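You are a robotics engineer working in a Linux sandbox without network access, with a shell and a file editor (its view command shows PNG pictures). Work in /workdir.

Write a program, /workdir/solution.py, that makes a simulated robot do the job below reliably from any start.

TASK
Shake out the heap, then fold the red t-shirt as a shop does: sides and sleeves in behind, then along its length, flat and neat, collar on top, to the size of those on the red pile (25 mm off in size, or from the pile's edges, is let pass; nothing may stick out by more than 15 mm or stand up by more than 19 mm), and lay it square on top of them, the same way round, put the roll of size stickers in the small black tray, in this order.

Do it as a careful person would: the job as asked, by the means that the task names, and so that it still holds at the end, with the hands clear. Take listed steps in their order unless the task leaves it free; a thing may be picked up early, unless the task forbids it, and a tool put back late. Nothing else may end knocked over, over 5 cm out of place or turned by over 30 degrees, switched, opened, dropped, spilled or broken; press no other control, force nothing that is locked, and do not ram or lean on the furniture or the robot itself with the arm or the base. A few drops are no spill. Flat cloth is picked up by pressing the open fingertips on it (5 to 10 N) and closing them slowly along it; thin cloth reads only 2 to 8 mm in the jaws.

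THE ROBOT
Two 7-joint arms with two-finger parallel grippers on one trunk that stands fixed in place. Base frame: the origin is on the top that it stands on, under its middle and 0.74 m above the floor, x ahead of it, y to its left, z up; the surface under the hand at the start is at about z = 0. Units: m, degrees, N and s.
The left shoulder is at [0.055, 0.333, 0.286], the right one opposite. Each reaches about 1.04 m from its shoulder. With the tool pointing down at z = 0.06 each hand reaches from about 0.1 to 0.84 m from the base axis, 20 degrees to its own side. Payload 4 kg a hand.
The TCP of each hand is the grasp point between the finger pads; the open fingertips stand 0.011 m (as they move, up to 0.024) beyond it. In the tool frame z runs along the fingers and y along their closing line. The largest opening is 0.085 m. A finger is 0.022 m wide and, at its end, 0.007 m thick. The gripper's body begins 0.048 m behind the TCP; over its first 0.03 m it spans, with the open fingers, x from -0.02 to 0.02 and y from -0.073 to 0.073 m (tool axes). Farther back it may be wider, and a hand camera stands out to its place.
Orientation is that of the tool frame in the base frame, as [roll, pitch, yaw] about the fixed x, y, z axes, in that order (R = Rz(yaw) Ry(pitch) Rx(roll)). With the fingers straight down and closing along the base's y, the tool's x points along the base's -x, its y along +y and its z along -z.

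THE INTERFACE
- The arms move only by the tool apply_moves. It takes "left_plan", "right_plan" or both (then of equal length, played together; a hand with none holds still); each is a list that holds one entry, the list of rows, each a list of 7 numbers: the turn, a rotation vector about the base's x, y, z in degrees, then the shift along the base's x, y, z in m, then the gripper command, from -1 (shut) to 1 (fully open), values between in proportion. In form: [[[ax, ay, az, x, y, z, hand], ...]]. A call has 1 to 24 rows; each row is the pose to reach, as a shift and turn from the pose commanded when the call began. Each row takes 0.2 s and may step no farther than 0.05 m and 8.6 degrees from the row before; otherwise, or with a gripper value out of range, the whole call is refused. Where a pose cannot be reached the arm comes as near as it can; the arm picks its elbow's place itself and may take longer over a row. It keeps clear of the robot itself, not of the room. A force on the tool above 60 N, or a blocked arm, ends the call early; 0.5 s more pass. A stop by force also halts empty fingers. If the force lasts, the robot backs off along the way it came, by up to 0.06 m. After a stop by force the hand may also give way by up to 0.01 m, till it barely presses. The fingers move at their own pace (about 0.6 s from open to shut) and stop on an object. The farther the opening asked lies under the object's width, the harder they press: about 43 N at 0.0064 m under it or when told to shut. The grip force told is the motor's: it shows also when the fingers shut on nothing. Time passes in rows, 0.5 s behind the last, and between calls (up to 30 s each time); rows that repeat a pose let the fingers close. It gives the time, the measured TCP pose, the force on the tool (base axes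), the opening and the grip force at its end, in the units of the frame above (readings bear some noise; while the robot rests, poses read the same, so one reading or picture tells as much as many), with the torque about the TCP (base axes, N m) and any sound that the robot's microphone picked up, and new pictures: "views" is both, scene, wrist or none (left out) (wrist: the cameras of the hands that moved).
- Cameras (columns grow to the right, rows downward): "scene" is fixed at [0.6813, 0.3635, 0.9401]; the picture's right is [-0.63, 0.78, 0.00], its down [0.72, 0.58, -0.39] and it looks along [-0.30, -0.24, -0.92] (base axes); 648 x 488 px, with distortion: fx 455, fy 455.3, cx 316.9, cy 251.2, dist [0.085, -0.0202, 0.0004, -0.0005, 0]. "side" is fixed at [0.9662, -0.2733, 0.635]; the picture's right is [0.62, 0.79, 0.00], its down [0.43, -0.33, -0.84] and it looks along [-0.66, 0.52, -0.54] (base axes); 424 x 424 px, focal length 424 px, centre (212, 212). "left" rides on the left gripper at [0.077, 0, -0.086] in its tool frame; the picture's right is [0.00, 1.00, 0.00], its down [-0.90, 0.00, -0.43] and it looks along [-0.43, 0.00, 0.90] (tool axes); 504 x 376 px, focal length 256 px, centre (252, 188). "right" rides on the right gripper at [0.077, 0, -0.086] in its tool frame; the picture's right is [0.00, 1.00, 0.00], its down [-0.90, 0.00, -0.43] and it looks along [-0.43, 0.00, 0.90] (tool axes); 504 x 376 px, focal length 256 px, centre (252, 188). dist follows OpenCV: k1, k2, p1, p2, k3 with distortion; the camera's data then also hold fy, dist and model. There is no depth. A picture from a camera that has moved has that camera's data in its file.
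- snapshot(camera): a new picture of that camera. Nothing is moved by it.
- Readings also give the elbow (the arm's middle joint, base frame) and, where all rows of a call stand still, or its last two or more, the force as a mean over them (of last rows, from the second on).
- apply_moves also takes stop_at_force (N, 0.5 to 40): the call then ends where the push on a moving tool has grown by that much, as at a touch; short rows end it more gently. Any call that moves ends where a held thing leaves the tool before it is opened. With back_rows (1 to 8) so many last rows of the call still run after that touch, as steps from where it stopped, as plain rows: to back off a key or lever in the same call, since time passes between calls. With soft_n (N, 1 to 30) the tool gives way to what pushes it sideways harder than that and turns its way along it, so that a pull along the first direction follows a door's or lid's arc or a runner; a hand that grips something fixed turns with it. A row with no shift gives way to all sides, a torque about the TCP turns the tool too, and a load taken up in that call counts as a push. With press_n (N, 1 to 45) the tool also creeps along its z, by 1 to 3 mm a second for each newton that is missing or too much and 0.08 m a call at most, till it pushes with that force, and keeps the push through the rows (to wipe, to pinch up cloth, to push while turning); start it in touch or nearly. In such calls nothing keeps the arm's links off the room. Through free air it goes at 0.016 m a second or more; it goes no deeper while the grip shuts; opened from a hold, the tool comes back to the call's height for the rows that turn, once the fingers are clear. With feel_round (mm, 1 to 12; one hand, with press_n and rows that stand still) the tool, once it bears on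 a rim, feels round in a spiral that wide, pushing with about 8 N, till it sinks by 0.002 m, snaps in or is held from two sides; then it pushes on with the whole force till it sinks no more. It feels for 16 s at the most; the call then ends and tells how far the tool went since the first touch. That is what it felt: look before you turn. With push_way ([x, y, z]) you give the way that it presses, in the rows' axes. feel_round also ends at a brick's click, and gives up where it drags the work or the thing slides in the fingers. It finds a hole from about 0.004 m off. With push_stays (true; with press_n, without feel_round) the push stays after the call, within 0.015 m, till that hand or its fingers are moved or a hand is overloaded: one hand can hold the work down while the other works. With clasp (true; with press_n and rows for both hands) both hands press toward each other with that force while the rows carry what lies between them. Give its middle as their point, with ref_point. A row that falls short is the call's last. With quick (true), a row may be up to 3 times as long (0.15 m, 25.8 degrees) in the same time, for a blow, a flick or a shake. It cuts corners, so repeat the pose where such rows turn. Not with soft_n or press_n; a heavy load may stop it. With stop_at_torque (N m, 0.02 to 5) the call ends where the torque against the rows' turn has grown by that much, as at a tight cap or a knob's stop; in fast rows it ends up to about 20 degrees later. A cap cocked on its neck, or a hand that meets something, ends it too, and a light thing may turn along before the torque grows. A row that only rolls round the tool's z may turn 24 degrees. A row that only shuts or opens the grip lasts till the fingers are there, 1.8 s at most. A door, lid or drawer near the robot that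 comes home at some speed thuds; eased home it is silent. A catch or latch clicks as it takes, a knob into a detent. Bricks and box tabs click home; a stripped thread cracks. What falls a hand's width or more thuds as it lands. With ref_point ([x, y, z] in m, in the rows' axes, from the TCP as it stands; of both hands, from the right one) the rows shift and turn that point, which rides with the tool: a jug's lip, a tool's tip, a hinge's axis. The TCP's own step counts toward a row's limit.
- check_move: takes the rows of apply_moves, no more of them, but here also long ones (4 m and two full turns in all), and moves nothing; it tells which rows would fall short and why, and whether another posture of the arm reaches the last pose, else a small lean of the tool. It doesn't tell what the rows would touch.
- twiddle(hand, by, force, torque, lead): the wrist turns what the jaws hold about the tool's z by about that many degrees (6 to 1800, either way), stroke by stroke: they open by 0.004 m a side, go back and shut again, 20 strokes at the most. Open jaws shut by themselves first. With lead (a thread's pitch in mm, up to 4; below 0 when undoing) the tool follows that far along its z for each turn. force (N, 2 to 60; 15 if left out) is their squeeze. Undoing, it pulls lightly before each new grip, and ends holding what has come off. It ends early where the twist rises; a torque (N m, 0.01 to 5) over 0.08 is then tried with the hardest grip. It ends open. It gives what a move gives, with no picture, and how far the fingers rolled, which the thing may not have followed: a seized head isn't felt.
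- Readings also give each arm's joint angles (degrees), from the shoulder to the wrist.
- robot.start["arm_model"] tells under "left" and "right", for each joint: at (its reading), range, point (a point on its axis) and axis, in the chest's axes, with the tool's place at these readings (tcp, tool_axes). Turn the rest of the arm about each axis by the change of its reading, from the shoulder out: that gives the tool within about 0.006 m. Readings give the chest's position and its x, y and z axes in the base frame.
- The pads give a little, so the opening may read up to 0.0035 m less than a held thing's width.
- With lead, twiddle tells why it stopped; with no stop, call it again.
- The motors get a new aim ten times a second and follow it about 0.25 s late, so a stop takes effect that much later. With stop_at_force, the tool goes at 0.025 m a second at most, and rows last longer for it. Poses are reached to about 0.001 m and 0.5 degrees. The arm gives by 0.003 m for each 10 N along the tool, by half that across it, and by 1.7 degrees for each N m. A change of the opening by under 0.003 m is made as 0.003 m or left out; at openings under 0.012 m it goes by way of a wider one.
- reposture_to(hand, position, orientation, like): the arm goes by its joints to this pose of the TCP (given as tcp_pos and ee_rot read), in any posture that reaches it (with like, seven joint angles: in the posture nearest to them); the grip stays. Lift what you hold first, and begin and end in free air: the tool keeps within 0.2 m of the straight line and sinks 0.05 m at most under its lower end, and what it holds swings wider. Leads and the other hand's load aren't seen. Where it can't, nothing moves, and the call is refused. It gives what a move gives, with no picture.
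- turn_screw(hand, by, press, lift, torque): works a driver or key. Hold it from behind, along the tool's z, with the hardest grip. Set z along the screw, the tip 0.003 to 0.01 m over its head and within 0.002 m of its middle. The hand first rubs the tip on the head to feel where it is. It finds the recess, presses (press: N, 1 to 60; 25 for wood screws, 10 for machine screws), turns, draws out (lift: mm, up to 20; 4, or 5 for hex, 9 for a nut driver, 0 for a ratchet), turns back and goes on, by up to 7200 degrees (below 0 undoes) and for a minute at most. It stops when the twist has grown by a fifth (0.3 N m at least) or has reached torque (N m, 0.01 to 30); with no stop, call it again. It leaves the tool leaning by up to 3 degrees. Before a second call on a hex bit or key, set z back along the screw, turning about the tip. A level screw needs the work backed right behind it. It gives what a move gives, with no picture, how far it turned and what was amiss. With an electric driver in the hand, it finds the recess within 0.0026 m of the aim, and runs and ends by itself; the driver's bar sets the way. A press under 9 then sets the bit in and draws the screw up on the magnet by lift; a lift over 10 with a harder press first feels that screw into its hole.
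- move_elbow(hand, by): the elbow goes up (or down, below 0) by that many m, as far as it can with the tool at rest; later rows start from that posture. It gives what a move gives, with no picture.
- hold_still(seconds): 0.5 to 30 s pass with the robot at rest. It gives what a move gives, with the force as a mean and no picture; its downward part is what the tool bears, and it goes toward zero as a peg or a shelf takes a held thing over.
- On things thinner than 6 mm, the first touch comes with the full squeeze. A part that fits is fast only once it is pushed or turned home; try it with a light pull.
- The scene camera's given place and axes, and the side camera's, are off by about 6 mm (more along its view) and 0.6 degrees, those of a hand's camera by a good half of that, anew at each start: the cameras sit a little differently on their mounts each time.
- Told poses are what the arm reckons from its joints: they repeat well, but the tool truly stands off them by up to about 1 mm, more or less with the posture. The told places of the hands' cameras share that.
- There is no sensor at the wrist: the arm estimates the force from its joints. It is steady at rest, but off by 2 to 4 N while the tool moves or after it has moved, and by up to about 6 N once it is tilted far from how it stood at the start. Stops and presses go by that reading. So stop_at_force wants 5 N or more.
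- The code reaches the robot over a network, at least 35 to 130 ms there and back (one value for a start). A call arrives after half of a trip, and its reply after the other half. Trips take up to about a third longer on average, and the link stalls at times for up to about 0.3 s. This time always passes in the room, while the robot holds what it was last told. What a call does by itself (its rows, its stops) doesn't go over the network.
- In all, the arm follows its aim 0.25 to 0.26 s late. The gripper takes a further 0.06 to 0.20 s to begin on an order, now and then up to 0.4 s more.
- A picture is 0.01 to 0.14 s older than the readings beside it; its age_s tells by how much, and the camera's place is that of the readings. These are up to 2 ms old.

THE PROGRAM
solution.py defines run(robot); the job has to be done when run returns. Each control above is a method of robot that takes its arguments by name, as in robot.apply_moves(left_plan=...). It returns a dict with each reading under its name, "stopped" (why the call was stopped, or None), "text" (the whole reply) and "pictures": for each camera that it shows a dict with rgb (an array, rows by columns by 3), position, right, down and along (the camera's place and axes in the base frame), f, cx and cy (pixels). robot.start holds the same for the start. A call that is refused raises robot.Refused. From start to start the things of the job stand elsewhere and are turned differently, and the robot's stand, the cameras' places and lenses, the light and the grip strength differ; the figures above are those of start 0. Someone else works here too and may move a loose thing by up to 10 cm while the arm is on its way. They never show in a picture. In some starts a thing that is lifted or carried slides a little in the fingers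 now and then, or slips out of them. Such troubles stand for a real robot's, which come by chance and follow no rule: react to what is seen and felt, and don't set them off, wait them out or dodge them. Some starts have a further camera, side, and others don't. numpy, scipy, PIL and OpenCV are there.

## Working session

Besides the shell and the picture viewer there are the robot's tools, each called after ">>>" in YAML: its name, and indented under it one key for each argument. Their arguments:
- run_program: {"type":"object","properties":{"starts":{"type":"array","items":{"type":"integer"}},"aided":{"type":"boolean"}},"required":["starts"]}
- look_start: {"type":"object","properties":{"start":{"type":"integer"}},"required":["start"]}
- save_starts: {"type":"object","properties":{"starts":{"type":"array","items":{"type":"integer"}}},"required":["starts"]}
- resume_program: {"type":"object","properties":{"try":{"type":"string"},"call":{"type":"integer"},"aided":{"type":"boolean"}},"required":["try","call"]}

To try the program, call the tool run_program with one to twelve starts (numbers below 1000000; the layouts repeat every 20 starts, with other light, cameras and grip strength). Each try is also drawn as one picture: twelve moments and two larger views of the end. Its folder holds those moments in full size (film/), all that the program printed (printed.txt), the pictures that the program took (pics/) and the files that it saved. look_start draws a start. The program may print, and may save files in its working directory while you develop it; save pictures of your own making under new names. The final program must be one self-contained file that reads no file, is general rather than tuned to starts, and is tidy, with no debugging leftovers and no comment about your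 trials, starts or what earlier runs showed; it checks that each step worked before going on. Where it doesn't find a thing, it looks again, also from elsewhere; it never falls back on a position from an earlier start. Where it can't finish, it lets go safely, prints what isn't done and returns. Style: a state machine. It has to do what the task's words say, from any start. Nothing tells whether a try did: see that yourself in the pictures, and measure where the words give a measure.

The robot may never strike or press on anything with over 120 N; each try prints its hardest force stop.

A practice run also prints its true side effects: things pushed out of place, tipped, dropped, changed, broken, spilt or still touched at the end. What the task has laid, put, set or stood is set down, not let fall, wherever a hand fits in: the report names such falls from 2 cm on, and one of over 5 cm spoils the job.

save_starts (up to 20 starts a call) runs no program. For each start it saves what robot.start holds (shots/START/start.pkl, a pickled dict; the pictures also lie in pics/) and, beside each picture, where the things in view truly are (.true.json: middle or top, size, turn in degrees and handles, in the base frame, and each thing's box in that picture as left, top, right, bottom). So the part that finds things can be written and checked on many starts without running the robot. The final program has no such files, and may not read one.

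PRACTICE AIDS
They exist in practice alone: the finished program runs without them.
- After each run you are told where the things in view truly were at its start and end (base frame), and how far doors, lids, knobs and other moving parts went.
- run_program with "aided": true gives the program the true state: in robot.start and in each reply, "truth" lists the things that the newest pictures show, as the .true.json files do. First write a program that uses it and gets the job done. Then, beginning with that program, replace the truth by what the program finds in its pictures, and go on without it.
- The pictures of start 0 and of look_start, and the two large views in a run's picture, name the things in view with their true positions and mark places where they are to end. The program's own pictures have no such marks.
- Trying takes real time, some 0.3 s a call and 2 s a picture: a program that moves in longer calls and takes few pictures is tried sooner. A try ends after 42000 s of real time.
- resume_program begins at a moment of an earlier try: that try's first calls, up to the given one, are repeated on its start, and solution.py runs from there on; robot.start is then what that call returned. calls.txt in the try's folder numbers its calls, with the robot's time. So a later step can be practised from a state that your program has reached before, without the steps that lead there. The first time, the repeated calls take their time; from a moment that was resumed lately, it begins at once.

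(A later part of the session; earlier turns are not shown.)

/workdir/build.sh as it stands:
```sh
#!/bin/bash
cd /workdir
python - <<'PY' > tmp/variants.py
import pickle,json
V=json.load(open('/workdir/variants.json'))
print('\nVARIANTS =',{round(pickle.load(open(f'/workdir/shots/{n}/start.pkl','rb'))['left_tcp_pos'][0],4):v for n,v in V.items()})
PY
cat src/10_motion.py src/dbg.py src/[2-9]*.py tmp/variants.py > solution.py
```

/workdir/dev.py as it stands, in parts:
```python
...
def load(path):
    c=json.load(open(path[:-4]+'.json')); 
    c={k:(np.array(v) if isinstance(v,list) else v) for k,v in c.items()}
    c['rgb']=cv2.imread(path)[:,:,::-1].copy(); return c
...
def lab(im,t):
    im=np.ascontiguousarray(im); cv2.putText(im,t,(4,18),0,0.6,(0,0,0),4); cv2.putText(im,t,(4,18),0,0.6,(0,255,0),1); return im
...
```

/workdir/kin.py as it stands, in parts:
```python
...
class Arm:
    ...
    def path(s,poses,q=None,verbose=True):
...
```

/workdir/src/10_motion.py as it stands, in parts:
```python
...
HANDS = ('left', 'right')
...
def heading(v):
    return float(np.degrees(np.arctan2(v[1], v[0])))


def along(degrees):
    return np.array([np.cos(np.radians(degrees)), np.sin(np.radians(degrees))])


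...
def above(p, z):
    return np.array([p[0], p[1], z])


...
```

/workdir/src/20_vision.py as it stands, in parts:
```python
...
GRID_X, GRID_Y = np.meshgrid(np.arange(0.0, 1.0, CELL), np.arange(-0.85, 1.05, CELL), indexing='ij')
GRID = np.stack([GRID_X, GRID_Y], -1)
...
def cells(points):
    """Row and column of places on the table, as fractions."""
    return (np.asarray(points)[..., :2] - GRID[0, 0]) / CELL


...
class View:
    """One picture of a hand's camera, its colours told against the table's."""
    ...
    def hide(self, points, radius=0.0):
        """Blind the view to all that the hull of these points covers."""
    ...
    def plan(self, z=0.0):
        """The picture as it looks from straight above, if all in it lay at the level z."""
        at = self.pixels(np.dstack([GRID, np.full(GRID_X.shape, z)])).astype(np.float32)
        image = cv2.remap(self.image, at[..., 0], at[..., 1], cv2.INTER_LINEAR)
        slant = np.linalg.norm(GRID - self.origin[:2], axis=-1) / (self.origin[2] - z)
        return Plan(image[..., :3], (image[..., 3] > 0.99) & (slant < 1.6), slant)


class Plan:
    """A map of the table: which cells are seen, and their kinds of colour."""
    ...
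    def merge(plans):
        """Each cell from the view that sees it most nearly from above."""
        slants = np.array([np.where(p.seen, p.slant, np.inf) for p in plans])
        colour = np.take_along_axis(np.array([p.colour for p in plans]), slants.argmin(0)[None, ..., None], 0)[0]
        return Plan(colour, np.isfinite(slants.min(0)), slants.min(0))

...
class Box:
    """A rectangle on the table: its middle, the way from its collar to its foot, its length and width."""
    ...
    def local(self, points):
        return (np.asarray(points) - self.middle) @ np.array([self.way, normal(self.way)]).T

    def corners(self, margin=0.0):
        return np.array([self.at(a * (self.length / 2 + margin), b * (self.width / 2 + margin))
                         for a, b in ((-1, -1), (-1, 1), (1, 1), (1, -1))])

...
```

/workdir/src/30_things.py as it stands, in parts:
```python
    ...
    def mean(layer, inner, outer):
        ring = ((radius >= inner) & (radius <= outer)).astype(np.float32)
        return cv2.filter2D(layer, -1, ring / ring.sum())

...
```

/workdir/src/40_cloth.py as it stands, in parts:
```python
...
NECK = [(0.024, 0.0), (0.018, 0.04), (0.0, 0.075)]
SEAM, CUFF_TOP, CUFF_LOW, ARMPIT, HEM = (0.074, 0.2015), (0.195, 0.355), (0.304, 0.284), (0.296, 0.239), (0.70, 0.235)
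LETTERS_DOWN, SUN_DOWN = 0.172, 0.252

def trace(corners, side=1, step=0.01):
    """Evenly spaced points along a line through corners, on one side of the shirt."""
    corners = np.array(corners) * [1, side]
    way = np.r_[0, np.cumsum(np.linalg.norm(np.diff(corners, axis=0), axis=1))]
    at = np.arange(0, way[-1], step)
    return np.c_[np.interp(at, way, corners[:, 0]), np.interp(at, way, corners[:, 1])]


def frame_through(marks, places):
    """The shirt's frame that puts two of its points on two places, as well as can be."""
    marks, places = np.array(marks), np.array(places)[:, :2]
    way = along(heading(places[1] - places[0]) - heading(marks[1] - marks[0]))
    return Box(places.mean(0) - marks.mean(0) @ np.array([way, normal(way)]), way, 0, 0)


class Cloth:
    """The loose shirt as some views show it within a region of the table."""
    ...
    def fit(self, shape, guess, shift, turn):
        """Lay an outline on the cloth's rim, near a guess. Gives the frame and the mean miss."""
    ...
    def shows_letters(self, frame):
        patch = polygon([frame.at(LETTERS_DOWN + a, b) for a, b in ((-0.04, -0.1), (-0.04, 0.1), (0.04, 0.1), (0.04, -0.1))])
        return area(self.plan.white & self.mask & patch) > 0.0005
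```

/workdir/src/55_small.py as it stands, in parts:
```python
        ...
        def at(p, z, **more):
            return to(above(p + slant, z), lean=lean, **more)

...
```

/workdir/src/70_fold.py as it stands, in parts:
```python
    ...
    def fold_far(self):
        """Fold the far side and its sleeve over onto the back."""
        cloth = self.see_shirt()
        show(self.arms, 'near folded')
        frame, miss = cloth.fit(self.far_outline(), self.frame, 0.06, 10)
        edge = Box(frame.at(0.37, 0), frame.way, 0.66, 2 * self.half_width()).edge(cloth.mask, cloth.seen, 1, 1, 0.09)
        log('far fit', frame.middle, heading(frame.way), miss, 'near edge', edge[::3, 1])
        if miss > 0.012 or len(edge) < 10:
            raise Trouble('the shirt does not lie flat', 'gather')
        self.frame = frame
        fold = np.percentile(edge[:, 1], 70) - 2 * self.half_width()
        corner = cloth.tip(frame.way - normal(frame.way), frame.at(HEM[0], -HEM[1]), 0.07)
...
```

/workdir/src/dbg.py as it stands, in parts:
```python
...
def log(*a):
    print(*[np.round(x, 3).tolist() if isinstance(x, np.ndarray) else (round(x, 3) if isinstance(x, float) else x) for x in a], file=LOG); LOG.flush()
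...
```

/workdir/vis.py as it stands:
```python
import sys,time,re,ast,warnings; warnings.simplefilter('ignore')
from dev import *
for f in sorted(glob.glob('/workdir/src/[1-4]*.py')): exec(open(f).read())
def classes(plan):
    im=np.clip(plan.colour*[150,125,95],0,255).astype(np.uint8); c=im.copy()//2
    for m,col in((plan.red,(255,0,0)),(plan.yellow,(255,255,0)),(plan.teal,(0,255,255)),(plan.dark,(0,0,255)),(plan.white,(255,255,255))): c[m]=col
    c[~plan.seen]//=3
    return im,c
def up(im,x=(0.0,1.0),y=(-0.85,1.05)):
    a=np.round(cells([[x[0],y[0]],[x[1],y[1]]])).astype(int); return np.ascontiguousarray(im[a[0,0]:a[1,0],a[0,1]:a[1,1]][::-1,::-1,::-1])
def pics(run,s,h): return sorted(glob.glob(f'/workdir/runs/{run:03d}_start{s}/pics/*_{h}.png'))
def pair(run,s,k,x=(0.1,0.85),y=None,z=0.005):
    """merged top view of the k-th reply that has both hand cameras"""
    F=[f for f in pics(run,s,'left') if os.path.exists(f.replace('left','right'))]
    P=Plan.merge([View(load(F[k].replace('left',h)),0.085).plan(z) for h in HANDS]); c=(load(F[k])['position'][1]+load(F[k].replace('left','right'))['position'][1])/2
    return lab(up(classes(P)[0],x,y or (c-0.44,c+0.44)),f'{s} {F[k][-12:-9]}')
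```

```bash
cd /workdir && ls runs/006_start0 runs/006_start0/film; ls runs/006_start0/pics | tail -12; cat > tmp/a1.py <<'E'
import sys; sys.path.insert(0,'/workdir')
from vis import *
F=pics(6,0,'left')[-1]
P=Plan.merge([View(load(f),0.085).plan(0.004) for f in (pics(6,0,'left')[-1],pics(6,0,'right')[-1])])
im=classes(P)[0]
for p in ((0.4897,-0.226-0.015),(0.4897,-0.226+0.015),(0.278,-0.234-0.015),(0.278,-0.234+0.015)):
    c=np.round(cells([p])[0]).astype(int); im[c[0]-4:c[0]+5,c[1]-1:c[1]+2]=(0,255,0)
a=up(im,(0.15,0.65),(-0.4,0.5)); a=cv2.resize(a,None,fx=3,fy=3)
cv2.imwrite('tmp/a.png',a); print(F,a.shape)
E
python3 tmp/a1.py
```

```text
runs/006_start0:
calls.txt
film
film.png
log.txt
pics
printed.txt
solution.py

runs/006_start0/film:
00_0s.png
01_16s.png
02_34s.png
03_46s.png
04_59s.png
05_73s.png
06_94s.png
07_111s.png
08_126s.png
09_143s.png
10_171s.png
11_184s.png
075_right.json
075_right.png
075_scene.json
075_scene.png
077_left.json
077_left.png
077_right.json
077_right.png
085_left.json
085_left.png
085_right.json
085_right.png
/workdir/runs/006_start0/pics/085_left.png (600, 1080, 3)
```

View /workdir/tmp/a.png

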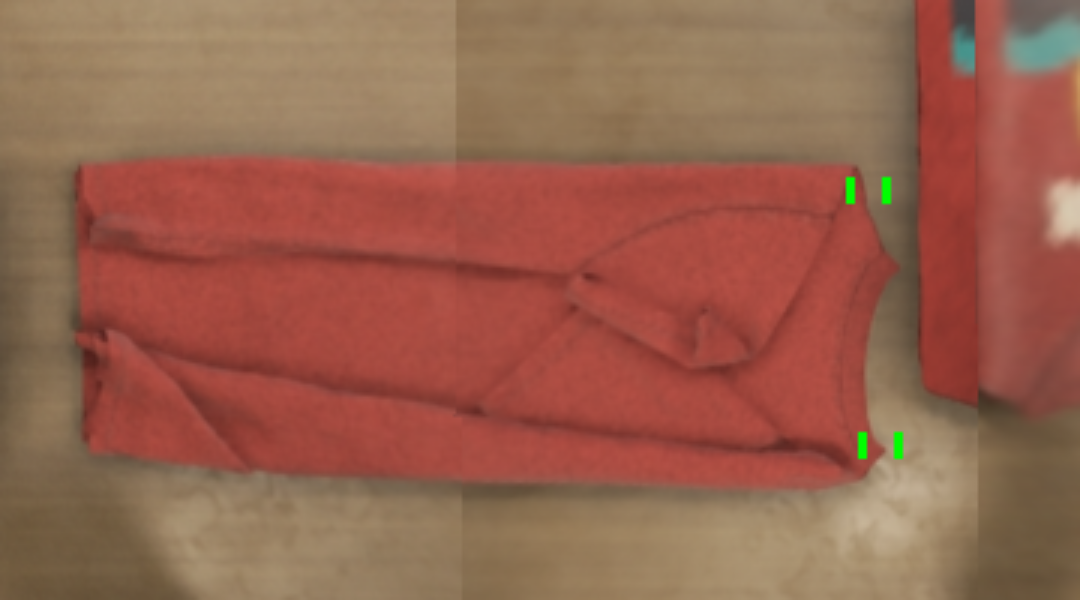

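```bash
cd /workdir; cat > tmp/a1.py <<'E'
import sys; sys.path.insert(0,'/workdir')
from vis import *
D='runs/006_start0/pics/'
P=Plan.merge([View(load(D+f),0.085).plan(0.004) for f in ('069_left.png','069_right.png')])
a=up(classes(P)[0],(0.15,0.8),(-0.35,0.55)); a=cv2.resize(a,None,fx=2,fy=2)
b=cv2.imread(D+'060_scene.png'); c=cv2.imread(D+'065_right.png'); d=cv2.imread(D+'060_left.png')
H=520; r=lambda im:cv2.resize(im,(int(im.shape[1]*H/im.shape[0]),H))
t=np.hstack([r(a),r(b)]); u=np.hstack([r(c),r(d)]); w=min(t.shape[1],u.shape[1])
cv2.imwrite('tmp/a.png',np.vstack([t[:,:w],u[:,:w]]))
E
python3 tmp/a1.py
```

```text
(no output)
```

View /workdir/tmp/a.png

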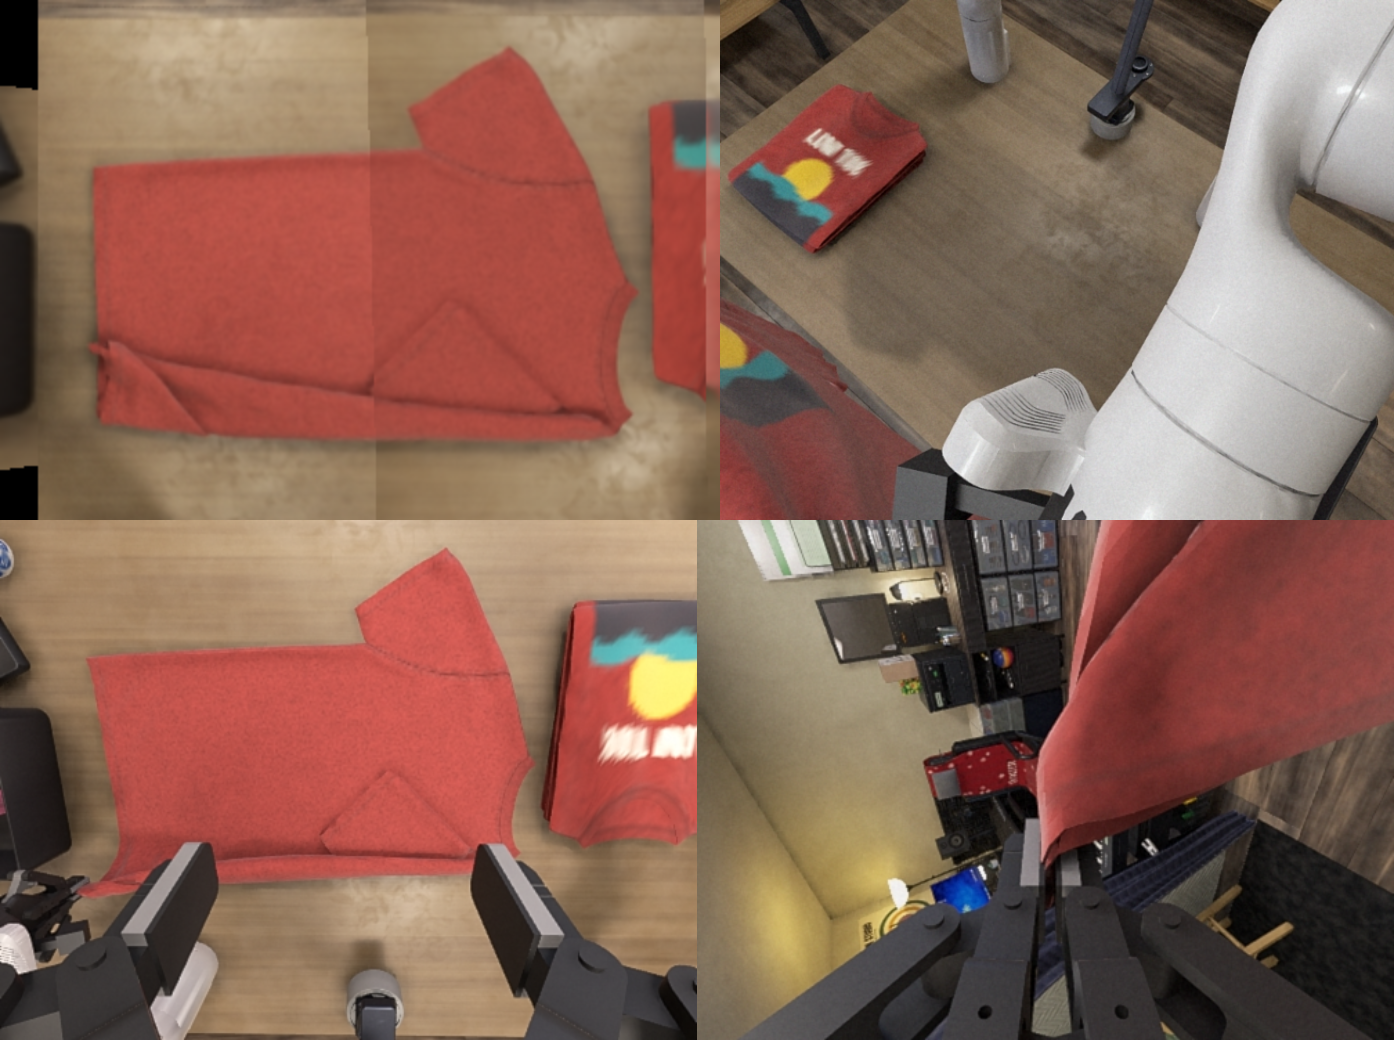

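```bash
cd /workdir && for s in 1 4 11 6 12 14 0; do echo $s $(grep "diagonal fit" runs/006_start$s/log.txt); done; cat > tmp/a1.py <<'E'
import sys; sys.path.insert(0,'/workdir')
from vis import *
T=[]
for s in (1,4,11,6,12,0):
    F=[f for f in pics(6,s,'right') if int(f[-13:-10])>41]
    f=F[0]; P=View(load(f),0.085).plan(0.004); c=load(f)['position'][1]
    T.append(lab(up(classes(P)[0],(0.1,0.85),(c-0.4,c+0.45)),f'{s} {f[-13:-10]}'))
h=min(t.shape[0] for t in T); w=min(t.shape[1] for t in T); T=[t[:h,:w] for t in T]
cv2.imwrite('tmp/a.png',cv2.resize(np.vstack([np.hstack(T[:3]),np.hstack(T[3:])]),None,fx=1.4,fy=1.4))
E
python3 tmp/a1.py
```

```text
1 diagonal fit [0.7, -0.236] 119.901 0.01 False
4 diagonal fit [0.786, -0.452] 149.823 0.01 False
11 diagonal fit [0.813, -0.446] 155.948 0.011 False
6 diagonal fit [0.492, -0.253] 128.799 0.005 True
12 diagonal fit [0.452, -0.313] 127.397 0.005 True
14 diagonal fit [0.451, -0.308] 128.008 0.005 True
0 diagonal fit [0.491, -0.26] 128.827 0.005 True
```

View /workdir/tmp/a.png

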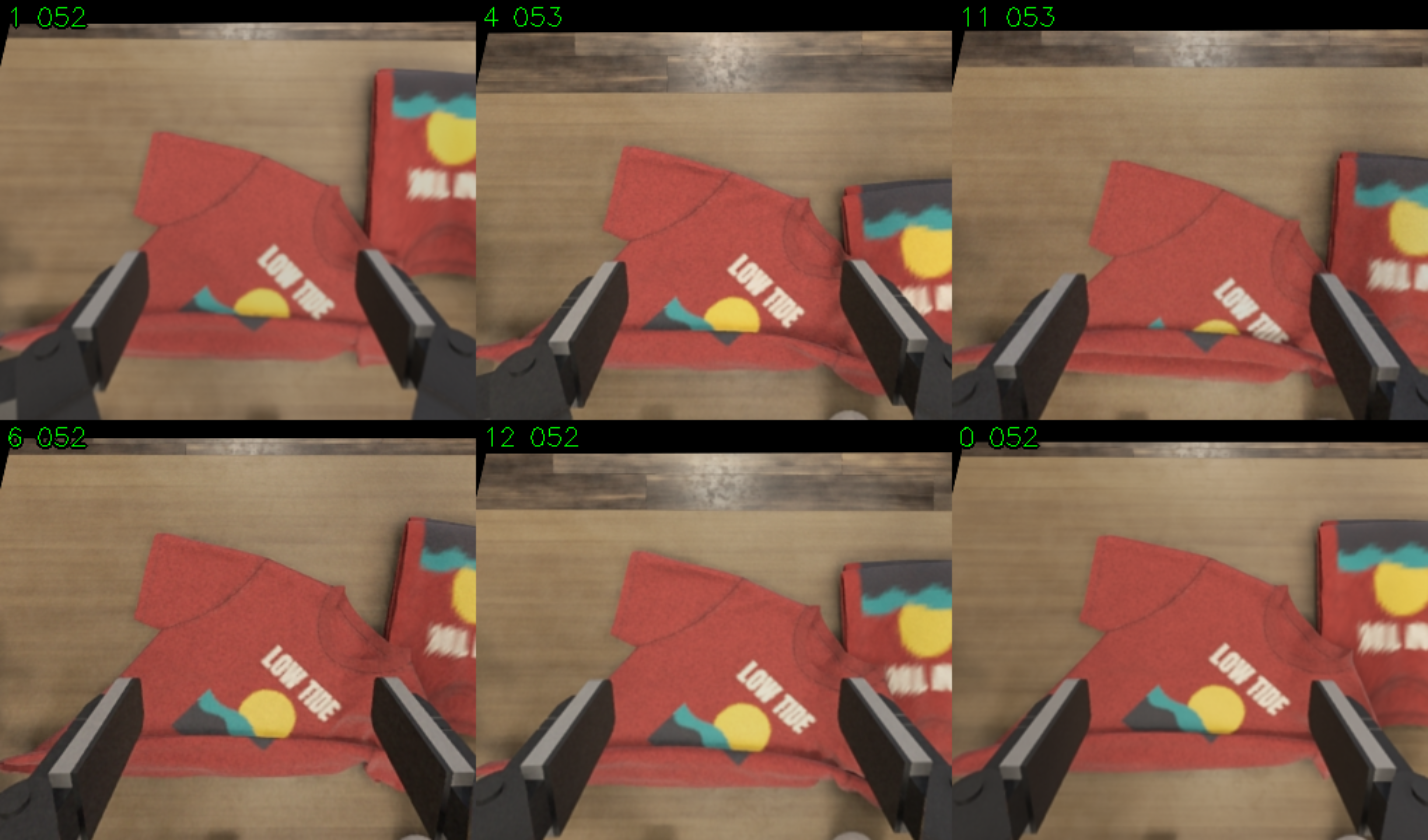

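```bash
cd /workdir && cat > tmp/a1.py <<'E'
import sys; sys.path.insert(0,'/workdir')
from vis import *
im=np.full((800,1300,3),255,np.uint8); S=1600
px=lambda d,e:(int(1200-d*S),int(620-e*S))
cols=[(255,0,0),(0,160,0),(0,0,255),(200,0,200),(0,180,180),(120,120,0),(0,120,255),(90,90,90),(255,120,120)]
for s,col in zip((0,3,5,6,9,15,12,14,18),cols):
    L=open(f'runs/006_start{s}/log.txt').read().split('\n'); i=[k for k,l in enumerate(L) if l.startswith('near folded')][0]
    t=L[i+1]; co=np.array(ast.literal_eval(t[:t.index(' neck')].strip())); neck=np.array(ast.literal_eval(re.search(r'neck (\[.*?\])',t)[1]))
    F=[f for f in pics(6,s,'left') if os.path.exists(f.replace('left','right'))]
    V=[View(load(F[-3].replace('left',h)),0.085) for h in HANDS]
    reg=(GRID_Y>neck[1]-0.062)&(GRID_Y<neck[1]+0.69)&(GRID_X>0.13)
    c=Cloth(V,reg)
    for p in c.rim: cv2.circle(im,px(p[1]-neck[1]+0.046,p[0]-neck[0]),1,col,-1)
    print(s,F[-3][-12:-9],neck,(co[:,:2]-neck[:2]).round(3).tolist())
for side in (1,-1):
  for d,e in trace(NECK+[SEAM,CUFF_TOP,CUFF_LOW,ARMPIT,HEM,(HEM[0],0)],side,0.008): cv2.circle(im,px(d,e),3,(0,0,0),-1)
cv2.imwrite('tmp/a.png',im)
E
python3 tmp/a1.py
```

```text
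0 075 [ 0.357 -0.219  0.003] [[0.014, 0.654], [0.227, 0.654], [0.363, 0.115], [0.052, 0.184]]
3 076 [ 0.371 -0.218  0.003] [[-0.002, 0.676], [0.243, 0.648], [0.366, 0.111], [0.04, 0.172]]
5 077 [ 0.352 -0.034  0.002] [[0.033, 0.667], [0.239, 0.649], [0.366, 0.114], [0.058, 0.181]]
6 076 [ 0.362 -0.201  0.002] [[0.002, 0.668], [0.249, 0.644], [0.366, 0.106], [0.053, 0.185]]
9 077 [ 0.373 -0.122  0.002] [[-0.01, 0.664], [0.211, 0.656], [0.362, 0.126], [0.03, 0.17]]
15 076 [ 0.342 -0.247  0.002] [[0.018, 0.663], [0.241, 0.645], [0.369, 0.101], [0.056, 0.171]]
12 075 [ 0.34  -0.265  0.002] [[0.02, 0.665], [0.263, 0.641], [0.357, 0.102], [0.059, 0.188]]
14 075 [ 0.343 -0.257  0.003] [[0.003, 0.669], [0.247, 0.643], [0.358, 0.106], [0.049, 0.178]]
18 075 [ 0.34  -0.255  0.002] [[0.009, 0.678], [0.259, 0.645], [0.36, 0.104], [0.065, 0.177]]
```

View /workdir/tmp/a.png

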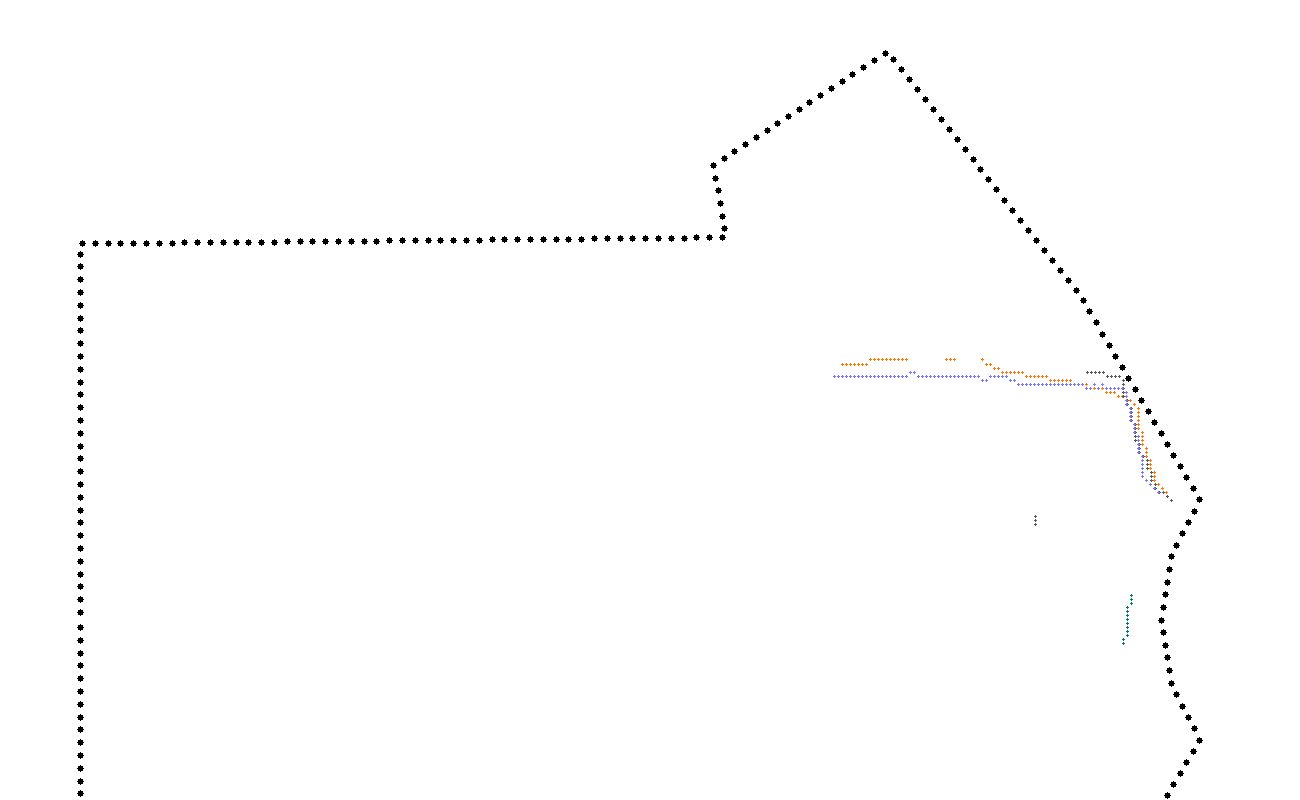

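```bash
cd /workdir && sed -i 's/F\[-3\]/F[-4]/g; s/; print(s.*$//' tmp/a1.py && sed -i 's/F=\[f for f in pics(6,s,.left.) if os.path.exists(f.replace(.left.,.right.))\]/F=[f for f in pics(6,s,"left") if os.path.exists(f.replace("left","right"))]; F=F[:[k for k,f in enumerate(F) if int(f[-12:-9])>66][0]+4]/' tmp/a1.py && python3 tmp/a1.py | cut -c1-20
```

```text
0 069 [ 0.357 -0.219
3 069 [ 0.371 -0.218
5 071 [ 0.352 -0.034
6 069 [ 0.362 -0.201
9 070 [ 0.373 -0.122
15 070 [ 0.342 -0.24
12 069 [ 0.34  -0.26
14 068 [ 0.343 -0.25
18 069 [ 0.34  -0.25
```

View /workdir/tmp/a.png

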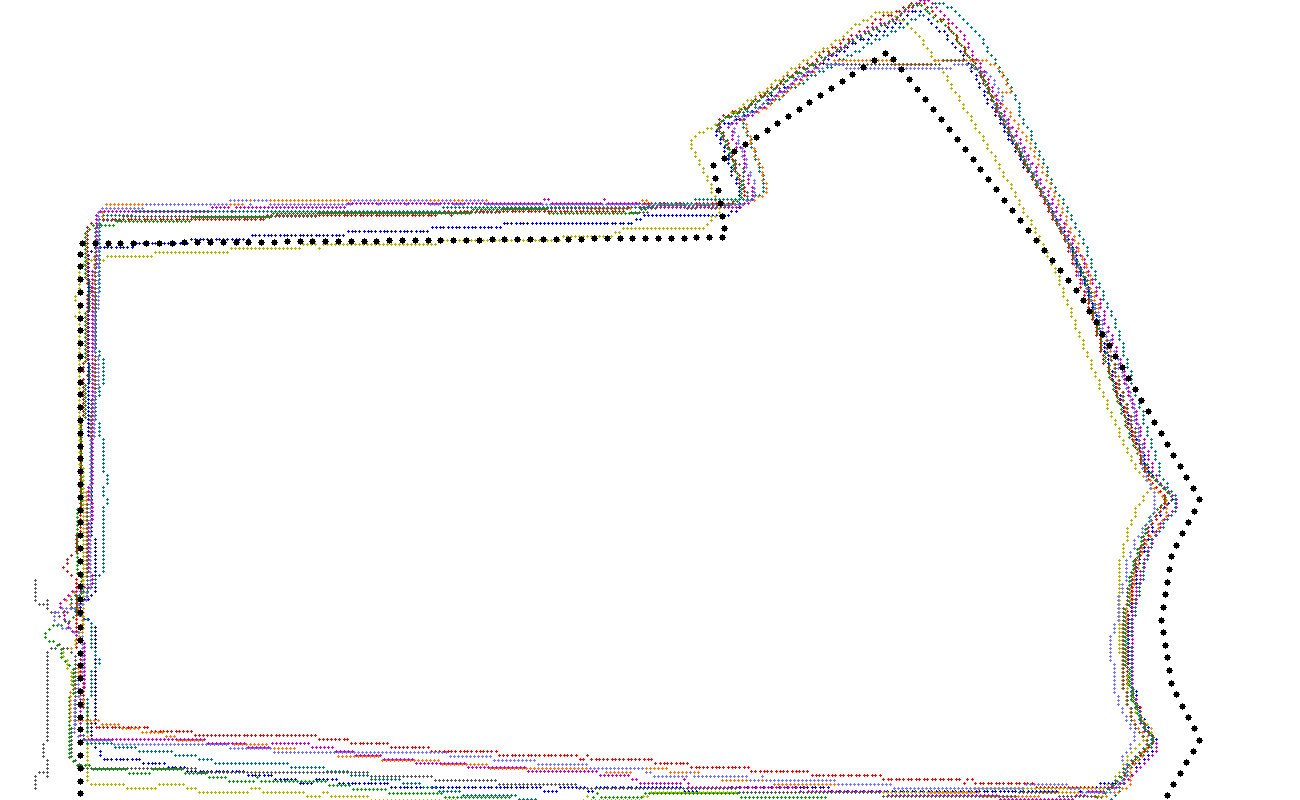

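```bash
cd /workdir && cat > tmp/a2.py <<'E'
import glob,re,ast,numpy as np
R=[]
for f in sorted(glob.glob('runs/*/log.txt')+glob.glob('runs/*/printed.txt')):
    prev=''
    for l in open(f):
        m=re.match(r'\s+(\[\[.*\]\]) neck (\[.*?\])',l)
        if m:
            c=np.array(ast.literal_eval(m[1])); n=np.array(ast.literal_eval(m[2]))
            d=lambda a,b:np.linalg.norm(a-b)
            R.append((d(c[0],c[1]),d(c[2],c[3]),d(c[0],c[2]),d(c[1],c[3]),d(c[1],c[2]),d(c[0],c[3]),d(n,c[0]),d(n,c[1]),d(n,c[2]),d(n,c[3]),f[5:17],prev[:14]))
        prev=l
for k,name in enumerate('01 23 02 13 12 03 n0 n1 n2 n3'.split()):
    S=sorted(R,key=lambda r:-r[k]); print(name,[(round(r[k],3),r[-1].split()[0]) for r in (S[0],S[3],S[10],S[25],S[50])])
E
python3 tmp/a2.py; cat src/80_stack.py src/90_run.py
```

```text
01 [(np.float64(0.461), 'stretched'), (np.float64(0.445), 'stretched'), (np.float64(0.441), 'laid'), (np.float64(0.422), 'tent'), (np.float64(0.39), 'laid')]
23 [(np.float64(0.691), 'grab'), (np.float64(0.689), 'grab'), (np.float64(0.679), 'flat'), (np.float64(0.669), 'stretched'), (np.float64(0.641), 'near')]
02 [(np.float64(0.806), 'tent'), (np.float64(0.794), 'tent'), (np.float64(0.785), 'shaken'), (np.float64(0.779), 'diagonal'), (np.float64(0.764), 'diagonal')]
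13 [(np.float64(0.707), 'spread'), (np.float64(0.573), 'flat'), (np.float64(0.519), 'on'), (np.float64(0.508), 'pinched'), (np.float64(0.49), 'pinched')]
12 [(np.float64(0.571), 'sides'), (np.float64(0.571), 'gave'), (np.float64(0.559), 'up'), (np.float64(0.551), 'on'), (np.float64(0.547), 'sides')]
03 [(np.float64(0.567), 'tent'), (np.float64(0.548), 'stretched'), (np.float64(0.539), 'on'), (np.float64(0.524), 'stretched'), (np.float64(0.504), 'near')]
n0 [(np.float64(0.715), 'tent'), (np.float64(0.711), 'tent'), (np.float64(0.7), 'stretched'), (np.float64(0.687), 'on'), (np.float64(0.676), 'dragged')]
n1 [(np.float64(0.698), 'on'), (np.float64(0.696), 'on'), (np.float64(0.693), 'near'), (np.float64(0.689), 'near'), (np.float64(0.661), 'sides')]
n2 [(np.float64(0.387), 'pinched'), (np.float64(0.385), 'pinched'), (np.float64(0.382), 'tent'), (np.float64(0.38), 'on'), (np.float64(0.362), 'pre')]
n3 [(np.float64(0.381), 'laid'), (np.float64(0.381), 'gave'), (np.float64(0.379), 'laid'), (np.float64(0.376), 'diagonal'), (np.float64(0.368), 'shaken')]

    # ---- onto the pile

    def see_packet(self):
        """The folded shirt on the table, seen by the left camera from straight above."""
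        lifted = {h: to(above(self.arms.tip(h), max(0.2, self.arms.tip(h)[2]))) for h in HANDS}
        view, _ = self.look(left=[lifted['left'], peer('left', self.packet.middle, 0.55, 180)],
                            right=[lifted['right'], to([0.36, -0.4, 0.35], -180, WIDE)])
        cloth = Cloth([view], self.bench(), 0.01)
        packet = self.packet.fitted(cloth.mask, cloth.seen)
        found = find_print(cloth.plan, cloth.mask)
        if packet is None or found is None:
            raise Trouble('the folded shirt is not seen', 'gather')
        log('packet', packet.middle, heading(packet.way), packet.length, packet.width, 'sun', packet.local(found[0]), heading(found[1]))
        for axis in (0, 1):
            for sign in (-1, 1):
                log('   edge', axis, sign, packet.edge(cloth.mask, cloth.seen, axis, sign)[::3, 1])
        return packet

    def stack(self):
        """Lift the folded shirt by its fold and draw it onto the pile, collar first."""
        packet, pile = self.see_packet(), self.pile
        show(self.arms, 'folded')
        inset = VARIANT.get('inset', 0.036)
        sides = {h: SIDE[h] * (packet.width / 2 - 0.03) for h in HANDS}
        places = {h: packet.at(packet.length / 2 - inset + 0.015, sides[h]) for h in HANDS}
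        grips = {h: (places[h], *stance(h, above(places[h], 0.005), heading(packet.way), 170 * SIDE[h], APART[h])) for h in HANDS}
        self.move({h: to(above(p, 0.2), yaw, 0.03, lean) for h, (p, yaw, lean) in grips.items()}, FAST)
        self.pinch(grips, 0.03, z=0.01, anchor=-packet.way)
        hang, turn = packet.length - inset, wrap(heading(pile.way) - heading(packet.way), 90)

        def station(middle, z, share, back=0.0):
            across = normal(along(heading(packet.way) + share * turn))
            return {h: to(above(middle + sides[h] * across, z), min(grips[h][1] + share * turn, 280 - back),
                          lean=(1 - share) * APART[h] - back * pile.way) for h in HANDS}

        begin, end = packet.at(packet.length / 2 - inset, 0), pile.at(pile.length / 2 + 0.002 - inset, 0)
        first = end - (hang + 0.03) * pile.way
        first = first + max(0.0, 0.165 - (first + sides['left'] * normal(pile.way))[0]) * pile.way
        top = PILE_TOP + hang + 0.04
        self.carry([station(begin - 0.08 * packet.way, 0.17, 0), station(begin - 0.2 * packet.way, top, 0)], 0.24)
        self.check_hold(HANDS, 'stack')
        start = begin - 0.2 * packet.way
        self.carry([station(start + u * (first - start), top, u, 30 * u ** 2) for u in np.linspace(0.2, 1, 5)], 0.2, views='both')
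        show(self.arms, 'over the pile')
        self.check_hold(HANDS, 'gather')
        self.carry([station(first + 0.02 * pile.way, top - 0.03, 1, 30), station(end - 0.06 * pile.way, PILE_TOP + 0.07, 1),
                    station(end, PILE_TOP + 0.03, 1), station(end, PILE_TOP + 0.014, 1)], 0.2, views='both')
        show(self.arms, 'on the pile')
        self.let_go(HANDS, away=0.01 * pile.way)
        return 'inspect'

    def inspect(self):
        lifted = {h: to(above(self.arms.tip(h), 0.25)) for h in HANDS}
        self.move({'left': [lifted['left'], to([0.45, self.pile.middle[1] + 0.5, 0.3], 270, WIDE)], 'right': [lifted['right'], to()]}, FAST)
        view, _ = self.look(right=peer('right', self.pile.middle, 0.585, -270), left=to(), hide_pile=False)
        box = find_pile(view)
        show(self.arms, 'stacked')
        log('result', box and (self.pile.local(box.middle), heading(box.way) - heading(self.pile.way), box.length, box.width))
        self.look(right=to(above(self.pile.at(0, -0.05), 0.22), -180, WIDE, (0, 0)), hide_pile=False)
        self.move({'right': to([0.4, -0.4, 0.35], -180)}, FAST)
        return 'return_tray'

    def give_up(self):
        for hand in HANDS:
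            if self.holds(hand) and self.arms.gap[hand] < 0.01:
                self.move({hand: to(above(self.arms.tip(hand), 0.06))}, FAST)
                self.let_go([hand])
        if self.pile is not None:
            self.overview([0.48, self.middle_y()])
        show(self.arms, 'gave up')
        return 'done'


VARIANT = {}


def run(robot):
    VARIANT.update(VARIANTS.get(round(robot.start['left_tcp_pos'][0], 4), {}))
    job, state, count = Job(robot), 'survey', 0
    while state != 'done':
        log('==', state)
        try:
            state = getattr(job, state)()
        except Trouble as trouble:
            log('TROUBLE', str(trouble))
            print('trouble in', state, ':', trouble)
            count += 1
            state = trouble.state if trouble.state == state and count < 3 and state[:4] in ('clea', 'retu', 'stow', 'take') else 'give_up'
```

```bash
cd /workdir && cp src/40_cloth.py tmp/40_old.py && python3 - <<'E'
s=open('src/40_cloth.py').read()
a=s.index('NECK = '); b=s.index('LETTERS_DOWN')
s=s[:a]+'''NECK = [(0.025, 0.0), (0.019, 0.042), (0.0, 0.076), (0.013, 0.094)]
SEAM, CUFF_TOP, CUFF_LOW, ARMPIT, HEM = (0.056, 0.218), (0.155, 0.384), (0.278, 0.31), (0.263, 0.257), (0.672, 0.252)
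'''+s[b:]
open('src/40_cloth.py','w').write(s)
E
cat > tmp/a1.py <<'E'
import sys; sys.path.insert(0,'/workdir')
from vis import *
T=[]
for s in (1,4,11,6,12,0):
    L=open(f'runs/006_start{s}/log.txt').read()
    fl=[l for l in L.split('\n') if l.startswith('found')][0]; nums=[float(x) for x in re.findall(r'-?\d+\.\d+',fl)]
    pile=Box(nums[2:4],along(nums[4]),nums[5],nums[6]); edge=nums[-1]
    laid=[l for l in L.split('\n') if l.startswith('laid')][0]; tl,tr=[ast.literal_eval(x) for x in re.findall(r"'[lr]', (\[.*?\])",laid)]
    guess=frame_through([CUFF_TOP,(HEM[0],-HEM[1])],[tr,tl])
    f=[f for f in pics(6,s,'right') if int(f[-13:-10])>41][0]; V=View(load(f),0.085)
    V.hide([above(c, z) for c in pile.corners(0.012) for z in (0, 0.039)])
    c=Cloth([V],(GRID_X>0.125)&(GRID_X<edge-0.004)); y=load(f)['position'][1]
    g=Box(guess.middle-[0.09,0],guess.way,0,0)
    shape=np.vstack([trace(NECK+[SEAM],1)[:10],trace(NECK+[SEAM,CUFF_TOP,CUFF_LOW,ARMPIT,(0.4,0.255)],-1)])
    fr,miss=c.fit(shape,g,0.12,20); print(s,guess.middle.round(3),round(heading(guess.way)),fr.middle.round(3),round(heading(fr.way),1),round(miss,4),c.shows_letters(fr), fr.local(GRID[c.plan.white&c.mask].mean(0)).round(3))
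    im=classes(c.plan)[0]
    for d,e in shape: q=np.round(cells([fr.at(d,e)])[0]).astype(int); im[q[0],q[1]]=(0,255,0)
    T.append(lab(up(im,(0.25,0.7),(y-0.25,y+0.25)),f'{s}'))
h=min(t.shape[0] for t in T); w=min(t.shape[1] for t in T); T=[t[:h,:w] for t in T]
cv2.imwrite('tmp/a.png',cv2.resize(np.vstack([np.hstack(T[:3]),np.hstack(T[3:])]),None,fx=2,fy=2))
E
python3 tmp/a1.py
```

```text
1 [ 0.62  -0.121] 141 [ 0.461 -0.178] 135.9 0.0039 True [ 0.175 -0.011]
4 [ 0.602 -0.265] 141 [ 0.437 -0.311] 136.6 0.0045 True [ 0.167 -0.019]
11 [ 0.602 -0.263] 141 [ 0.4   -0.328] 134.6 0.005 True [ 0.173 -0.021]
6 [ 0.628 -0.195] 141 [ 0.501 -0.255] 137.5 0.0041 True [ 0.174 -0.047]
12 [ 0.602 -0.259] 141 [ 0.461 -0.319] 136.2 0.004 True [ 0.167 -0.055]
0 [ 0.619 -0.216] 141 [ 0.5   -0.265] 137.8 0.004 True [ 0.166 -0.011]
```

View /workdir/tmp/a.png

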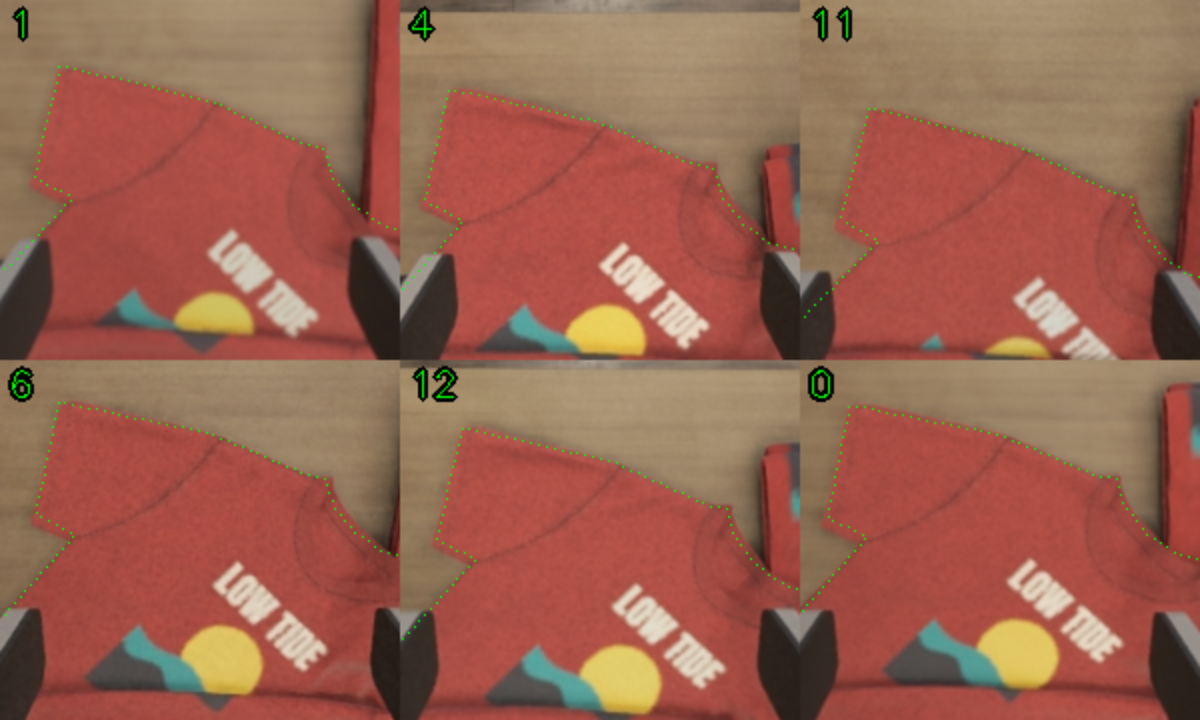

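```bash
cd /workdir && sed -n '/^class Box/,$p' src/20_vision.py; cat src/30_things.py | sed -n '/^def find_print/,$p'; cat variants.json; cat mk.sh
```

```text
class Box:
    """A rectangle on the table: its middle, the way from its collar to its foot, its length and width."""

    def __init__(self, middle, way, length, width):
        self.middle, self.way, self.length, self.width = np.asarray(middle), np.asarray(way), length, width

    @staticmethod
    def around(mask, way):
        """The rectangle that a mask fills, its length as near to way as can be."""
        points = GRID[mask]
        turn = cv2.minAreaRect(outline(mask).astype(np.float32))[2]
        way = along(wrap(turn, heading(way), 90))
        frame = np.array([way, normal(way)])
        low, high = np.percentile(points @ frame.T, [0.3, 99.7], axis=0)
        return Box((low + high) / 2 @ frame, way, *(high - low + CELL))

    def at(self, down, across):
        return self.middle + down * self.way + across * normal(self.way)

    def local(self, points):
        return (np.asarray(points) - self.middle) @ np.array([self.way, normal(self.way)]).T

    def corners(self, margin=0.0):
        return np.array([self.at(a * (self.length / 2 + margin), b * (self.width / 2 + margin))
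                         for a, b in ((-1, -1), (-1, 1), (1, 1), (1, -1))])

    def edge(self, mask, seen, axis, sign, reach=0.05):
        """Where the mask ends along one side: rows of (place along that side, distance from the middle)."""
        half = np.array([self.length, self.width]) / 2
        places, depths = np.linspace(-0.8, 0.8, 25) * half[1 - axis], half[axis] + np.arange(-reach, reach, 0.001)
        local = np.zeros((len(places), len(depths), 2))
        local[..., axis], local[..., 1 - axis] = sign * depths, places[:, None]
        points = self.middle + local @ np.array([self.way, normal(self.way)])
        outside = sample(mask, points) < 0.5
        first = outside.argmax(1)
        good = (first > 0) & (sample(seen, points[np.arange(len(places)), np.minimum(first + 4, len(depths) - 1)]) > 0.9)
        return np.c_[places, depths[first]][good]

    def fitted(self, mask, seen):
        """This box set on the mask's straight sides and foot and on its collar's peaks; None if they are not seen."""
        box = self
        for _ in range(3):
            edges = {(axis, sign): box.edge(mask, seen, axis, sign) for axis in (0, 1) for sign in (-1, 1)}
            if min(len(e) for e in edges.values()) < 6:
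                return None
            slopes = [(1 if axis else -1) * sign * (e[6:, 1] - e[:-6, 1]) / (e[6:, 0] - e[:-6, 0])
                      for (axis, sign), e in edges.items() if (axis, sign) != (0, -1)]
            collar, foot = np.percentile(edges[0, -1][:, 1], 92), np.median(edges[0, 1][:, 1])
            right, left = np.median(edges[1, -1][:, 1]), np.median(edges[1, 1][:, 1])
            way = along(heading(box.way) + np.degrees(np.median(np.concatenate(slopes + [[0.0]]))))
            box = Box(box.at((foot - collar) / 2, (left - right) / 2), way, collar + foot, left + right)
        return box
def find_print(plan, region=True):
    """The middle of the print's sun and the way to it from the lettering, which lies toward the collar."""
    for sun in blobs(plan.yellow & region, 0.0025):
        middle = GRID[sun].mean(0)
        letters = plan.white & morph(plan.red, cv2.MORPH_CLOSE, 0.03) & (np.linalg.norm(GRID - middle, axis=-1) < 0.135)
        if area(letters) > 0.0006:
            return middle, unit(middle - GRID[letters].mean(0))
    return None


def find_pile(view):
    """The top one of the folded shirts."""
    plan = view.plan(PILE_TOP)
    found = find_print(plan)
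    if found is None:
        return None
    return Box(found[0] - 0.075 * found[1], found[1], 0.36, 0.28).fitted(plan.cloth(), plan.seen)
{"6":{"held_at":0.042},"1":{"held_at":0.042},"15":{"held_at":0.042,"inset":0.025},"14":{"held_at":0.042},"18":{"inset":0.025},"3":{"inset":0.025}}
#!/bin/bash
cd /workdir; ./build.sh; cd tmp; python ../mock.py 4 12 15 3 > m1.txt 2>&1 & cd /workdir/tmp/b; python ../../mock.py 5 9 6 11 > ../m2.txt 2>&1; wait; cat ../m1.txt ../m2.txt | sed -E 's/survey 0; find_things 2; clear_roll 4; //; s/array//g; s/\{.roll.*//' | tr '\n' ' ' | sed 's/start /\nstart /g'; echo
```

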